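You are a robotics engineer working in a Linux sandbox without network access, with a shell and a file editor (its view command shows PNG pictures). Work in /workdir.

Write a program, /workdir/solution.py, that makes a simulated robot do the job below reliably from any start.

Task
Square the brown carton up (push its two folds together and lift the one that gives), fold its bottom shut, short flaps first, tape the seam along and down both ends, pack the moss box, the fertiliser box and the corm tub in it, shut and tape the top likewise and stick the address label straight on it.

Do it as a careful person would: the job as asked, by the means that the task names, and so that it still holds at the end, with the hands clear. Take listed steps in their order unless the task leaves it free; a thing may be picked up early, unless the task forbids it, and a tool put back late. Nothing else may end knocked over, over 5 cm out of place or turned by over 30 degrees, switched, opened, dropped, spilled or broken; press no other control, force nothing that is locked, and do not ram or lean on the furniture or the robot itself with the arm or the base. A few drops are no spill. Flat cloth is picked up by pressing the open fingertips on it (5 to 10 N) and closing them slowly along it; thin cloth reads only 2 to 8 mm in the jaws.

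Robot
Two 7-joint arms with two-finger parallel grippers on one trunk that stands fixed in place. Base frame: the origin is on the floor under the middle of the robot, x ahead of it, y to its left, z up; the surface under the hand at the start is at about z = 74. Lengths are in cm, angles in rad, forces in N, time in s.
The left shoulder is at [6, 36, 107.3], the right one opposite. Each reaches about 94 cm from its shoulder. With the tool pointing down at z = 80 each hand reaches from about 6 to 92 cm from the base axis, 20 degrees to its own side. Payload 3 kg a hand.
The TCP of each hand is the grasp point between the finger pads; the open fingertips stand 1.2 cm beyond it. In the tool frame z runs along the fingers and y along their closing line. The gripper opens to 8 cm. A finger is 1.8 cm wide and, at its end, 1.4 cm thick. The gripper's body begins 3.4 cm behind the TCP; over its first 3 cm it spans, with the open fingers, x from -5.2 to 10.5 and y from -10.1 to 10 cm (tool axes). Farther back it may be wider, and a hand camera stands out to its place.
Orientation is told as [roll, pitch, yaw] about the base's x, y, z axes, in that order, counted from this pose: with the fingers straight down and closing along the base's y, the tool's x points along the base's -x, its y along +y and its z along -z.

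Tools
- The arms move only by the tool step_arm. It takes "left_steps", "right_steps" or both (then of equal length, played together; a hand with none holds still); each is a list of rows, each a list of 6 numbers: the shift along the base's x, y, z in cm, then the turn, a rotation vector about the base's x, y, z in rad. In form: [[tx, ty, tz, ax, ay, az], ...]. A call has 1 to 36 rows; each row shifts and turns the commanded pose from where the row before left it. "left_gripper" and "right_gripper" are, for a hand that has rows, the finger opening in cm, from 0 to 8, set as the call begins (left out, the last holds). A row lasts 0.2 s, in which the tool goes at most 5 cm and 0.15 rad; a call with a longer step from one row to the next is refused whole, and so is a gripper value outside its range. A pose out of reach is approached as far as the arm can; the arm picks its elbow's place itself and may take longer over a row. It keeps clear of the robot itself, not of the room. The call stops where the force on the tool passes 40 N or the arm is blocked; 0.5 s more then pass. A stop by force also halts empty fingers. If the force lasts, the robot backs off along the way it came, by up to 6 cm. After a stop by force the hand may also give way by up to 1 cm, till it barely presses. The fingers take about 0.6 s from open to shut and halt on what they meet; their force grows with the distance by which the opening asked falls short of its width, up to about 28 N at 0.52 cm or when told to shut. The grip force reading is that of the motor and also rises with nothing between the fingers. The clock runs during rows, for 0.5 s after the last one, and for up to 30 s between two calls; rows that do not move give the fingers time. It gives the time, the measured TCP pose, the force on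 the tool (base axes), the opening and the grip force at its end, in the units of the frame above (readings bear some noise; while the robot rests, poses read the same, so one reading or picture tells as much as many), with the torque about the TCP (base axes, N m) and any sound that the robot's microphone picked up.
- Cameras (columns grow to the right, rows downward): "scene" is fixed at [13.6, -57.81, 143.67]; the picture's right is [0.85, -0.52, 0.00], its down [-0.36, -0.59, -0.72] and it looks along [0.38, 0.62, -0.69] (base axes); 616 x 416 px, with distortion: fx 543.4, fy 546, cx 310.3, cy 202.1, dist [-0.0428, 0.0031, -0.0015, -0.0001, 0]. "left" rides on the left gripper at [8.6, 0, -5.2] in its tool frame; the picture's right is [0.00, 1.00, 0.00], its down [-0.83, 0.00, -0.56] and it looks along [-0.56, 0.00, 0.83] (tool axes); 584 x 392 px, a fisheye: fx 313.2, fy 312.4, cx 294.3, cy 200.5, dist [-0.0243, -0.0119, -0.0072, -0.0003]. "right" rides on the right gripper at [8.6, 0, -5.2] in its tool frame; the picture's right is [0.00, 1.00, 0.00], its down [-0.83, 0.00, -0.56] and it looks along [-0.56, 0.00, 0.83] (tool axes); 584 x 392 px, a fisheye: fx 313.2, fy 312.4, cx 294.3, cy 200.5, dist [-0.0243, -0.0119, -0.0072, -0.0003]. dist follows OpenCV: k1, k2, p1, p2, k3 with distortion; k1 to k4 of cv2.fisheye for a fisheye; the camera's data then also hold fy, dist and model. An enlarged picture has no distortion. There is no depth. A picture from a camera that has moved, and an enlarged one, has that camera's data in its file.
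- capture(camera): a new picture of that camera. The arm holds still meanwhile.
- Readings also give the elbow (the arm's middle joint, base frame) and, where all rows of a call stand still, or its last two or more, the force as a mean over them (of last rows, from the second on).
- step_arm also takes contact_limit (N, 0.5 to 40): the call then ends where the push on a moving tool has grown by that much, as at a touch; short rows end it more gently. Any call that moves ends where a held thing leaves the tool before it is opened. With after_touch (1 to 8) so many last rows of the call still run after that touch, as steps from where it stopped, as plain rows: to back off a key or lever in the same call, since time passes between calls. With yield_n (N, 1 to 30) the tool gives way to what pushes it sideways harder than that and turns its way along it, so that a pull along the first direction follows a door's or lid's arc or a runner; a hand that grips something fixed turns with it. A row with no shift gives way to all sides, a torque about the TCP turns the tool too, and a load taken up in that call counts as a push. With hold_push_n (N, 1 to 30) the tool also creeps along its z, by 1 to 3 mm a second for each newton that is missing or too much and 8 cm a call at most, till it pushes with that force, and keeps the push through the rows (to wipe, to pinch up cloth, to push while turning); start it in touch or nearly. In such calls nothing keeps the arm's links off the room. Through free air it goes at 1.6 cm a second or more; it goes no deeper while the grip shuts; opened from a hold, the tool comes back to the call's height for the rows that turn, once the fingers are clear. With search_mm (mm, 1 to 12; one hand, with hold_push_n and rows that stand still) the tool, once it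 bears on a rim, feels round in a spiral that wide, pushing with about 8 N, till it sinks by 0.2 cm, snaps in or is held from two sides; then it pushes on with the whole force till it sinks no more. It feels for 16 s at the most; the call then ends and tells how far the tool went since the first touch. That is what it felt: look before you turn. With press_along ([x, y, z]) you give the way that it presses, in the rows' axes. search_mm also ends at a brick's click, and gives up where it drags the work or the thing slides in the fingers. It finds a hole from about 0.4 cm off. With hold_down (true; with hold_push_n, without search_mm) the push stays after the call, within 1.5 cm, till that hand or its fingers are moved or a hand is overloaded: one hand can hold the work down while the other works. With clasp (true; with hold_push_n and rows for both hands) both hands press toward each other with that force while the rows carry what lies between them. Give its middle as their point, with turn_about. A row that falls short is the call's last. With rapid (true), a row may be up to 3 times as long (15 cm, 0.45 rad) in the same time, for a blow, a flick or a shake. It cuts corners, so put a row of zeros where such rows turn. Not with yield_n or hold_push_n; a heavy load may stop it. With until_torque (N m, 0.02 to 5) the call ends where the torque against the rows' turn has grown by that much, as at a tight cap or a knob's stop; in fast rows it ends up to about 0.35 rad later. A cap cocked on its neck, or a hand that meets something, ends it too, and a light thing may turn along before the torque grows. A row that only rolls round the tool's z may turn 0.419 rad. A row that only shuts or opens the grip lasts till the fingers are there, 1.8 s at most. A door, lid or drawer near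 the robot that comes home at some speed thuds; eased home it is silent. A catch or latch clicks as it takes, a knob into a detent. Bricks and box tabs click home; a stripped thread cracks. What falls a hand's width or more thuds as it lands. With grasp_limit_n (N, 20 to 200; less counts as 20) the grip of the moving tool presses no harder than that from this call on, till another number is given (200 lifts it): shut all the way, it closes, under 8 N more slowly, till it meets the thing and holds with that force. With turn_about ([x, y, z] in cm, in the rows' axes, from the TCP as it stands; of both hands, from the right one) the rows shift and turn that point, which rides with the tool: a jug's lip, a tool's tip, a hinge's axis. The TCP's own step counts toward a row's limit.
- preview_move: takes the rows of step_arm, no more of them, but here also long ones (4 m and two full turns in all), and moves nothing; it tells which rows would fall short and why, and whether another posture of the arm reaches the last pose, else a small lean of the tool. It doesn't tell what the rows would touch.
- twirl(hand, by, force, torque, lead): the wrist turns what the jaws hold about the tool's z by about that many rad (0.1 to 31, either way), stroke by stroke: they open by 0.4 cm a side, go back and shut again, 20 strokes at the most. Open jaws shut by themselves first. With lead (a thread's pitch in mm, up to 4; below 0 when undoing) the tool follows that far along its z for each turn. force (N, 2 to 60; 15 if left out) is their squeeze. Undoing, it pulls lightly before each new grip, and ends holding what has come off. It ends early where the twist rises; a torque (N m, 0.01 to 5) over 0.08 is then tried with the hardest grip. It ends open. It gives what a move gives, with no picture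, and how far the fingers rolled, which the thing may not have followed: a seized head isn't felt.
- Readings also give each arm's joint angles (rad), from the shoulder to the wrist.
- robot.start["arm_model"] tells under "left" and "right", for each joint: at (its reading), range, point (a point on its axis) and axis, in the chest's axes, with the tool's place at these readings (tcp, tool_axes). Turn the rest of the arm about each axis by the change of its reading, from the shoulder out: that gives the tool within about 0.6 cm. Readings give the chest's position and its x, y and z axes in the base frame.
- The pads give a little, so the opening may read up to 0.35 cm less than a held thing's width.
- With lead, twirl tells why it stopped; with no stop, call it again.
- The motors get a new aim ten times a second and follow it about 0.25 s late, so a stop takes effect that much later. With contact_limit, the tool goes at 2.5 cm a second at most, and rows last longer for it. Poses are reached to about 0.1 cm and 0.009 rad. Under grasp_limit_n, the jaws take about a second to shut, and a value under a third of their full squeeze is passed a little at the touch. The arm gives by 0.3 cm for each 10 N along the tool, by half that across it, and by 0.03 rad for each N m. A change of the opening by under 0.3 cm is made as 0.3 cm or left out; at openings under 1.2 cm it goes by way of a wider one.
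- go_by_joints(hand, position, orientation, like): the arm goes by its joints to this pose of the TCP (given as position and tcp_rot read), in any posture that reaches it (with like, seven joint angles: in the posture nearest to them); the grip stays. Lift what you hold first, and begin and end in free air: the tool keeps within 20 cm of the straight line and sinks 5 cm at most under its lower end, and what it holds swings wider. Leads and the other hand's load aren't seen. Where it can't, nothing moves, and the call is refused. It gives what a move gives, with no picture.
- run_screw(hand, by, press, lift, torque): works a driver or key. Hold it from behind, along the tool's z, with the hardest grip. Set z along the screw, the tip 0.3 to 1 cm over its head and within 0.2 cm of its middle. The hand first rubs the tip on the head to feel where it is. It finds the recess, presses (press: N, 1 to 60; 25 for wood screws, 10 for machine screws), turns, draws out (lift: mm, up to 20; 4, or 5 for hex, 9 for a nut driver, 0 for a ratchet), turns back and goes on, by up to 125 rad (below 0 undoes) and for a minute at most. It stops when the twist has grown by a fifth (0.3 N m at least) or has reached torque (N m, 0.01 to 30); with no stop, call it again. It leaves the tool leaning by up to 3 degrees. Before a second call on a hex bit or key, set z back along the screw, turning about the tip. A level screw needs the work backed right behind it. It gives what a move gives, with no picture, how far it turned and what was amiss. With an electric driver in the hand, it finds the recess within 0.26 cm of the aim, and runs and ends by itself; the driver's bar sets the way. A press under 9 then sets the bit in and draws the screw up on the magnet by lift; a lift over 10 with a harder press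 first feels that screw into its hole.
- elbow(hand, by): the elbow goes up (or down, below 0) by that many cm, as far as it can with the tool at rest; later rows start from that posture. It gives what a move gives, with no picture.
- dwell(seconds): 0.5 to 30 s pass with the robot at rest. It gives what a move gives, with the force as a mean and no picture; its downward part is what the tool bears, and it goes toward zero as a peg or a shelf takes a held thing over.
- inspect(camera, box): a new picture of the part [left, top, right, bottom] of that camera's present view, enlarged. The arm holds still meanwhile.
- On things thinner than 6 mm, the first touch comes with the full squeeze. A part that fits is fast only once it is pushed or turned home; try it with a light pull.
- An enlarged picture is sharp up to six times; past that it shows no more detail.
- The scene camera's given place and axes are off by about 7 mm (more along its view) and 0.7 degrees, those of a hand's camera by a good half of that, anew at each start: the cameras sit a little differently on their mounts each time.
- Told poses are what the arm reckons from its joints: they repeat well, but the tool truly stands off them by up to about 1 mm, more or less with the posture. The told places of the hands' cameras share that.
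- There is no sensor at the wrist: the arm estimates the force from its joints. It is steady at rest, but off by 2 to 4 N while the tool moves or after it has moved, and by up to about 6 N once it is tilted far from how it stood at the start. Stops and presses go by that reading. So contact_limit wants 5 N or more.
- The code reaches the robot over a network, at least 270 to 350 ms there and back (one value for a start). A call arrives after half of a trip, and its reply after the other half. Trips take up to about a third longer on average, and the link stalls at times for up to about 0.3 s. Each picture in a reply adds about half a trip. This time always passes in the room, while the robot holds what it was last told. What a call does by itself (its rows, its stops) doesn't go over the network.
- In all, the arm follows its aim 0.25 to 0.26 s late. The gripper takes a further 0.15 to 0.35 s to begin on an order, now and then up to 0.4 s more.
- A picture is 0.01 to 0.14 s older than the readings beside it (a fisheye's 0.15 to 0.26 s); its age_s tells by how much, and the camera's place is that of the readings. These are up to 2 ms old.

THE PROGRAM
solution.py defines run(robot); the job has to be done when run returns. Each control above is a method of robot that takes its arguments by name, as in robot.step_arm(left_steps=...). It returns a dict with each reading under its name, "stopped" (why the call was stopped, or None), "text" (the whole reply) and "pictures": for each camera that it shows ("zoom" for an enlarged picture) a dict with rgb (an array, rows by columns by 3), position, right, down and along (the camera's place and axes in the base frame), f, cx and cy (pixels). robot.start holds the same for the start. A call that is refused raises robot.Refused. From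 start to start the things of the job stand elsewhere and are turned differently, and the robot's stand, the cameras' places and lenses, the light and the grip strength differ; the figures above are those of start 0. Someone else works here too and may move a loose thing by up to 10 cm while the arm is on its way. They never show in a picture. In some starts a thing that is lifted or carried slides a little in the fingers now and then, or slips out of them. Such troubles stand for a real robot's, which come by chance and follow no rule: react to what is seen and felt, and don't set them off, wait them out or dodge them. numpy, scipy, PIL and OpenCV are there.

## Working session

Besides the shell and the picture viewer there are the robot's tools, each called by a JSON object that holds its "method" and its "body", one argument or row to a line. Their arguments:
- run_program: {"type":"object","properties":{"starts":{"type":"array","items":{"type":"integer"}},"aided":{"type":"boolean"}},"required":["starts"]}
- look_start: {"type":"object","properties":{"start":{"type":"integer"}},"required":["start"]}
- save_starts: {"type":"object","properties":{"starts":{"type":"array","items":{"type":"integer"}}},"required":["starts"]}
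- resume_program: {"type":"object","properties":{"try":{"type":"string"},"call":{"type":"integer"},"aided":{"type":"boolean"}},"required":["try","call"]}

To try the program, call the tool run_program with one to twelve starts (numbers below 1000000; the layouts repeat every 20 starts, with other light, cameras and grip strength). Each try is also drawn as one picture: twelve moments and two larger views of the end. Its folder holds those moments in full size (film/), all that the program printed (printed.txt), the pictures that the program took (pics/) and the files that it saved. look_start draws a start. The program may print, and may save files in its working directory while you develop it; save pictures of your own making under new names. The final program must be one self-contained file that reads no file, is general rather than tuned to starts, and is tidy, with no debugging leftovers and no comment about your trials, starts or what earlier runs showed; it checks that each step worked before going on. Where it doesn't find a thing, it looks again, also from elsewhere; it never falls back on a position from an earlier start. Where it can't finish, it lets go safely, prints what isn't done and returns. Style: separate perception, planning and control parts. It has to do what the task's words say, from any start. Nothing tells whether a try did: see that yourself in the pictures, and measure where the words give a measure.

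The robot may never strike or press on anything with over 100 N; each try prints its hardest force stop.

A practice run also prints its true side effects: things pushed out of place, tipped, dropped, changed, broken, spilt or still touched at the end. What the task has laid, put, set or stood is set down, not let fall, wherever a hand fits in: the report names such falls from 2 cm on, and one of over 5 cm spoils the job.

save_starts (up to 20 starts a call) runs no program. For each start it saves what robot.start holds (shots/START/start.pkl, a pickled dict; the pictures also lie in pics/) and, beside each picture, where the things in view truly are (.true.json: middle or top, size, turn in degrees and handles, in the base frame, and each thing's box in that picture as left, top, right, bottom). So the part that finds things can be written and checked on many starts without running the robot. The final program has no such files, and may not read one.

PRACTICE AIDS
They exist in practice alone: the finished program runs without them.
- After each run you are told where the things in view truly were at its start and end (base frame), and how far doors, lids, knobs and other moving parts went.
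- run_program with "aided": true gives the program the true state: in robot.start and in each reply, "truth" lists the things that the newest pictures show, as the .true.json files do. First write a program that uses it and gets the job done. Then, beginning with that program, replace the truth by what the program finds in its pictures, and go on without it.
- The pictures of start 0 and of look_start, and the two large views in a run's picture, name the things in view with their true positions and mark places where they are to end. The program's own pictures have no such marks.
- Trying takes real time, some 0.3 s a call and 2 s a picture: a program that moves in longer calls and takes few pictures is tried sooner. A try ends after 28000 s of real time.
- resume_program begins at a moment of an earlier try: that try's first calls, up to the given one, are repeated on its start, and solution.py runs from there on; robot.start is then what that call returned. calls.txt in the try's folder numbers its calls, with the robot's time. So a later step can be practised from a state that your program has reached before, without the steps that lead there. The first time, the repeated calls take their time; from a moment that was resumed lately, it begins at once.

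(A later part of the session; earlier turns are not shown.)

```bash
cd /workdir && sed -n 180,215p src/32_strokes.py && sed -n 480,610p src/44_job.py
```

```text
    row_of_balls((-14, -1.7, 0), (-3, -1.7, 0), 1.6, 6) + row_of_balls((14.2, -5, -1.7), (14.2, -5, 1.7), 1.3, 3)
    + row_of_balls((-2, -2, -1.3), (12, -3.5, -1.3), 1.6, 7)
    + [np.r_[point, 2.9] for point in disc(vec(*Gun.HUB, 0), 3)[::3]]), (-GUN_AXES @ GUN_GRIP, GUN_AXES))

# The roller's way as (along, height over the top, the gun's lean): up the left wall, along, down the right.
TAPE_START = [(-13.5, 4, 16), (-13.3, -3.8, 13), (-12.3, -3.8, 10)]
TAPE_UP = [(-10.5, -3.8, 10), (-10.5, -1.2, 10)]
TAPE_CORNER = [(-10.5, 0, 10), (-10.7, 0.5, 10), (-10.5, 1.0, 10), (-9.3, 1.0, 8), (-8, 0.8, 8)]
TAPE_ALONG = [(-5.5, 0.8, 8), (8.5, 0.8, 10)]
# Past the right corner the roller only grazes the carton; pressed there, it would jam and prise the jaws open.
TAPE_OVER = [(10.3 + radius * sin(turn), radius * cos(turn) - 0.05, 10 + turn / 2)
             for turn, radius in ((0, 0.9), (22, 0.9), (45, 1.0), (68, 1.15), (90, 1.25))]
TAPE_DOWN = [(11.45, -1.3, 62), (10.75, -1.8, 68), (10.7, -4.6, 70)]
# Held more nearly level, the gun presses harder on the wall before weak jaws give way.
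TAPE_DOWN_LEVEL = [TAPE_DOWN[0], (11.3, -1.6, 80), (10.7, -1.8, 80), (10.7, -3.0, 80), (10.7, -4.1, 76)]
TAPE_CUT = [(11.35, -4.6, lean) for lean in (55, 45, 38, 33, 29, 25)]
TAPE_AWAY = [(13, -4.6, 25), (16, -3, 25), (17, 6, 25)]


def gun_grip(gun, height=0.0):
    return gun.at(*GUN_GRIP[:2], 76.9 + height), yawed(gun.yaw) @ GUN_AXES.T


def gun_drag(gun, height, yaw):
    """The fingertips so far above the gun's hub; yaw is the heading of the line between them."""
    return leaning(gun.at(*Gun.HUB, 79.4 + height), heading(yaw + 90), 0)


def gun_waiting(gun):
    """The held gun over the table, high and far enough out for the left arm to pass in front of the robot."""
    return gun_grip(replace(gun, x=62.0, yaw=0.0), 32)


def tape_poses(carton, stations, longer=0.0):
    """Tool poses for the roller's stations; the roller stands so much farther from the jaws than usual."""
    poses = []
                self.drag_gun(gun, home)
                continue
            seen = fit_outline(self.eyes.look("right"), "green", [gun], 20, whole=0.2)
            if seen and seen.near(gun, 0.8, 4):
                return gun
        raise Trouble("the tape gun was not found")

    def take_gun(self):
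        hands, gun = self.hands, self.hover_over_gun()
        hands.go("right", gun_grip(gun, 3), step=2, grip=4.5)
        if hands.go("right", gun_grip(gun), step=0.4, contact_limit=9):
            raise Trouble("the fingers landed on the tape gun")
        hands.grip("right", 0)
        if abs(hands.opening("right") - GUN_WIDTH) > 0.25:
            raise Trouble("the tape gun is not in the jaws")
        self.gun_home = self.gun_home or gun
        self.note(gun=None)
        self.planner.load["right"] = GUN_BALLS
        hands.go("right", gun_grip(gun, 3), step=0.5)
        hands.go("right", gun_grip(gun, 9), step=2)

    def put_gun_back(self):
        hands, gun = self.hands, self.gun_home
        self.travel("right", "overhead", gun_grip(gun, 9), gun_grip(gun))
        if not hands.go("right", gun_grip(gun, 1), step=0.5, contact_limit=12):
            hands.go("right", gun_grip(gun, -0.05), step=0.2, contact_limit=12)
        hands.grip("right", 4.5)
        self.planner.load["right"] = NO_LOAD
        self.note(gun=gun)
        hands.go("right", gun_grip(gun, 9), step=2)

    def roll(self, carton, stations, **options):
        """Moves the gun through the stations. The tape's pull may prise the jaws open a little, but no more."""
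        self.hands.go("right", *tape_poses(carton, stations, self.gun_longer), **options)
        if not -0.3 < self.hands.opening("right") - GUN_WIDTH < 0.45:
            raise Trouble("the tape gun has slipped in the jaws")

    def draw_tape(self, carton, stations, **options):
        self.roll(carton, stations, **options)
        if "snap" in self.hands.sounds:
            raise Trouble("the tape has parted too early")

    def anchor_tape(self, carton):
        """Rolls the gun up the left wall, reaching farther each time, till the tape is heard to come off the roll.

        The roller is set on briskly, since weak jaws give way before a slow push makes the tape stick.
        """
        for deeper, lean, run_up in ((0, 10, 2.5), (0.4, 10, 3.2), (0.7, 7, 4.0), (1.0, 5, 4.5)):
            low, high = [(along + deeper, height, lean) for along, height, _ in TAPE_UP]
            self.roll(carton, [(low[0] - run_up, *low[1:])], step=1)
            self.hands.sounds.clear()
            self.roll(carton, [low], step=5)
            self.roll(carton, [high], step=0.3)
            if "rip" in self.hands.sounds:
                return
            self.roll(carton, [(TAPE_START[-1][0], *high[1:])], step=1)
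        self.roll(carton, TAPE_START[::-1], step=2)
        raise Trouble("the tape does not stick to the carton")

    def round_corner(self, carton):
        """Rolls the gun onto the top. If the roller catches on the corner, the jaws give and the gun is raised."""
        self.draw_tape(carton, TAPE_CORNER, step=0.3)
        for _ in range(3):
            if self.hands.opening("right") > GUN_WIDTH + 0.1:
                self.gun_longer += 0.25
                self.roll(carton, TAPE_CORNER[-1:], step=0.15)

    def start_tape(self, carton):
        """Sticks the tape to the left wall and draws it onto the top, where the roller's push is set by feel."""
        self.gun_longer = 0.0
        self.travel("right", "tape", *tape_poses(carton, TAPE_START + TAPE_ALONG[:1]))
        self.roll(carton, TAPE_START[1:2], step=2)
        unloaded = self.hands.force("right")[2]
        self.anchor_tape(carton)
        self.round_corner(carton)
        for _ in range(4):
            excess = self.hands.force("right")[2] - unloaded - 11
            if abs(excess) < 3.5:
                break
            self.gun_longer += excess / 25
            self.roll(carton, TAPE_CORNER[-1:], step=0.15)
        self.draw_tape(carton, TAPE_ALONG[:1], step=0.3)

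    def finish_tape(self, carton):
        """Rolls the gun down the right wall, pressing harder each time, till tape is heard to come off the roll."""
        for stations, deeper in [(TAPE_DOWN, 0)] + [(TAPE_DOWN_LEVEL, deeper) for deeper in (0.15, 0.55, 0.95)]:
            self.roll(carton, stations[:1], step=0.6)
            self.hands.sounds.clear()
            self.roll(carton, [(along - deeper, *rest) for along, *rest in stations[1:]], step=0.3)
            if "rip" in self.hands.sounds:
                return

    def end_tape(self, carton):
        """The left hand moves behind the gun, which rolls on along the seam and down the right wall and cuts."""
        hands = self.hands
        hands.go("left", seam_holder(carton, 2), step=0.6)
        hands.go("left", *holder_change(carton), step=2)
        self.draw_tape(carton, TAPE_ALONG[1:], step=0.6)
        hands.go("left", end_holder(carton, 2), step=1.5)
        hands.go("left", end_holder(carton, -0.8), step=0.3)
        self.draw_tape(carton, TAPE_OVER, step=0.3, turn=0.04)
        self.finish_tape(carton)
        hands.sounds.clear()
        for station in TAPE_CUT:
            self.roll(carton, [station], step=0.5, turn=0.04)
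            if "snap" in hands.sounds:
                break
        self.roll(carton, TAPE_AWAY, step=0.6)
        hands.go("left", end_holder(carton, 2), end_holder(carton, 10, -6), step=1.5)
        if "snap" not in hands.sounds:
            print("The tape was not heard to be cut.")

    def tape(self):
        carton = self.world.carton
        if carton.flaps[0] == SHUT and not untaped_parts(carton, self.views):
            return
        carton = self.carton_in_place()
        self.states = [carton]
        self.take_gun()
        self.travel("right", "overhead", gun_waiting(self.gun_home))
        self.hold_shut(carton)
        self.start_tape(carton)
        self.states = [carton.with_flaps(*CREASED), carton.with_flaps(*SHUT)]
        self.end_tape(carton)
        self.park("left")
        self.put_gun_back()
        carton = self.look_at_carton(*self.states[::-1])
        bare = untaped_parts(carton, self.views) if min(carton.flaps[0]) > 80 else ["the seam"]
        if bare:
            raise Trouble("there is no tape on " + " and ".join(bare))
```

```bash
cd /workdir && cp -r src bak/src_104 && ./build final && python3 /tmp/unused.py | head -20; awk 'length>120' solution.py | wc -l; wc -l solution.py; grep -n -i -E "run 0|start [0-9]|trial|debug|truth|pickle|open\(" solution.py | head; cp solution.py bak/final_104.py
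```

```text
smoke ok
once: run 2617
arg unused oddness values
long lines 0 120
['# Geometry', '# Perception: cameras and colours', "# How surely a pixel shows each material (1 yes, -1 no), from its tints relative to the table's.", '# Perception: the things', '# Colour and the ways of resting (the usual one first) of the goods, in the order of packing.', "PRINTED = 0.5  # the least share of a printed thing's outline that shows its colour", '# Planning: the arms', "FOREARM, WRIST, PALM, FLANGE, CAMERA = 9, 17, 24, 40, 43  # where these parts begin in an arm's list of balls", 'STRAIGHT_ELBOW = 0.55  # rad', '# Planning: the strokes of the job', '# Joint angles that suit each kind of stroke; the planner starts its search from them.', '# The gun is gripped next to its roll, with the hand tilted so that the handle rests against the camera.', "# The roller's way as (along, height over the top, the gun's lean): up the left wall, along, down the right.", '# Past the right corner the roller only grazes the carton; pressed there, it would jam and prise the jaws open.', '# Held more nearly level, the gun presses harder on the wall before weak jaws give way.', '# Where along the carton each of the goods goes; those at the same place are piled up.', '# Planning: where on the bench to work', '# Control: the hands', '# Control: the job']
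0
2623 solution.py
373:            for trial in (point + change, point - change):
374:                result = score(trial)
376:                    point, value = trial, result
1502:def best_place(places, scores, correction, trials=500):
1505:    for k in np.argsort(-scores)[:trials]:
```

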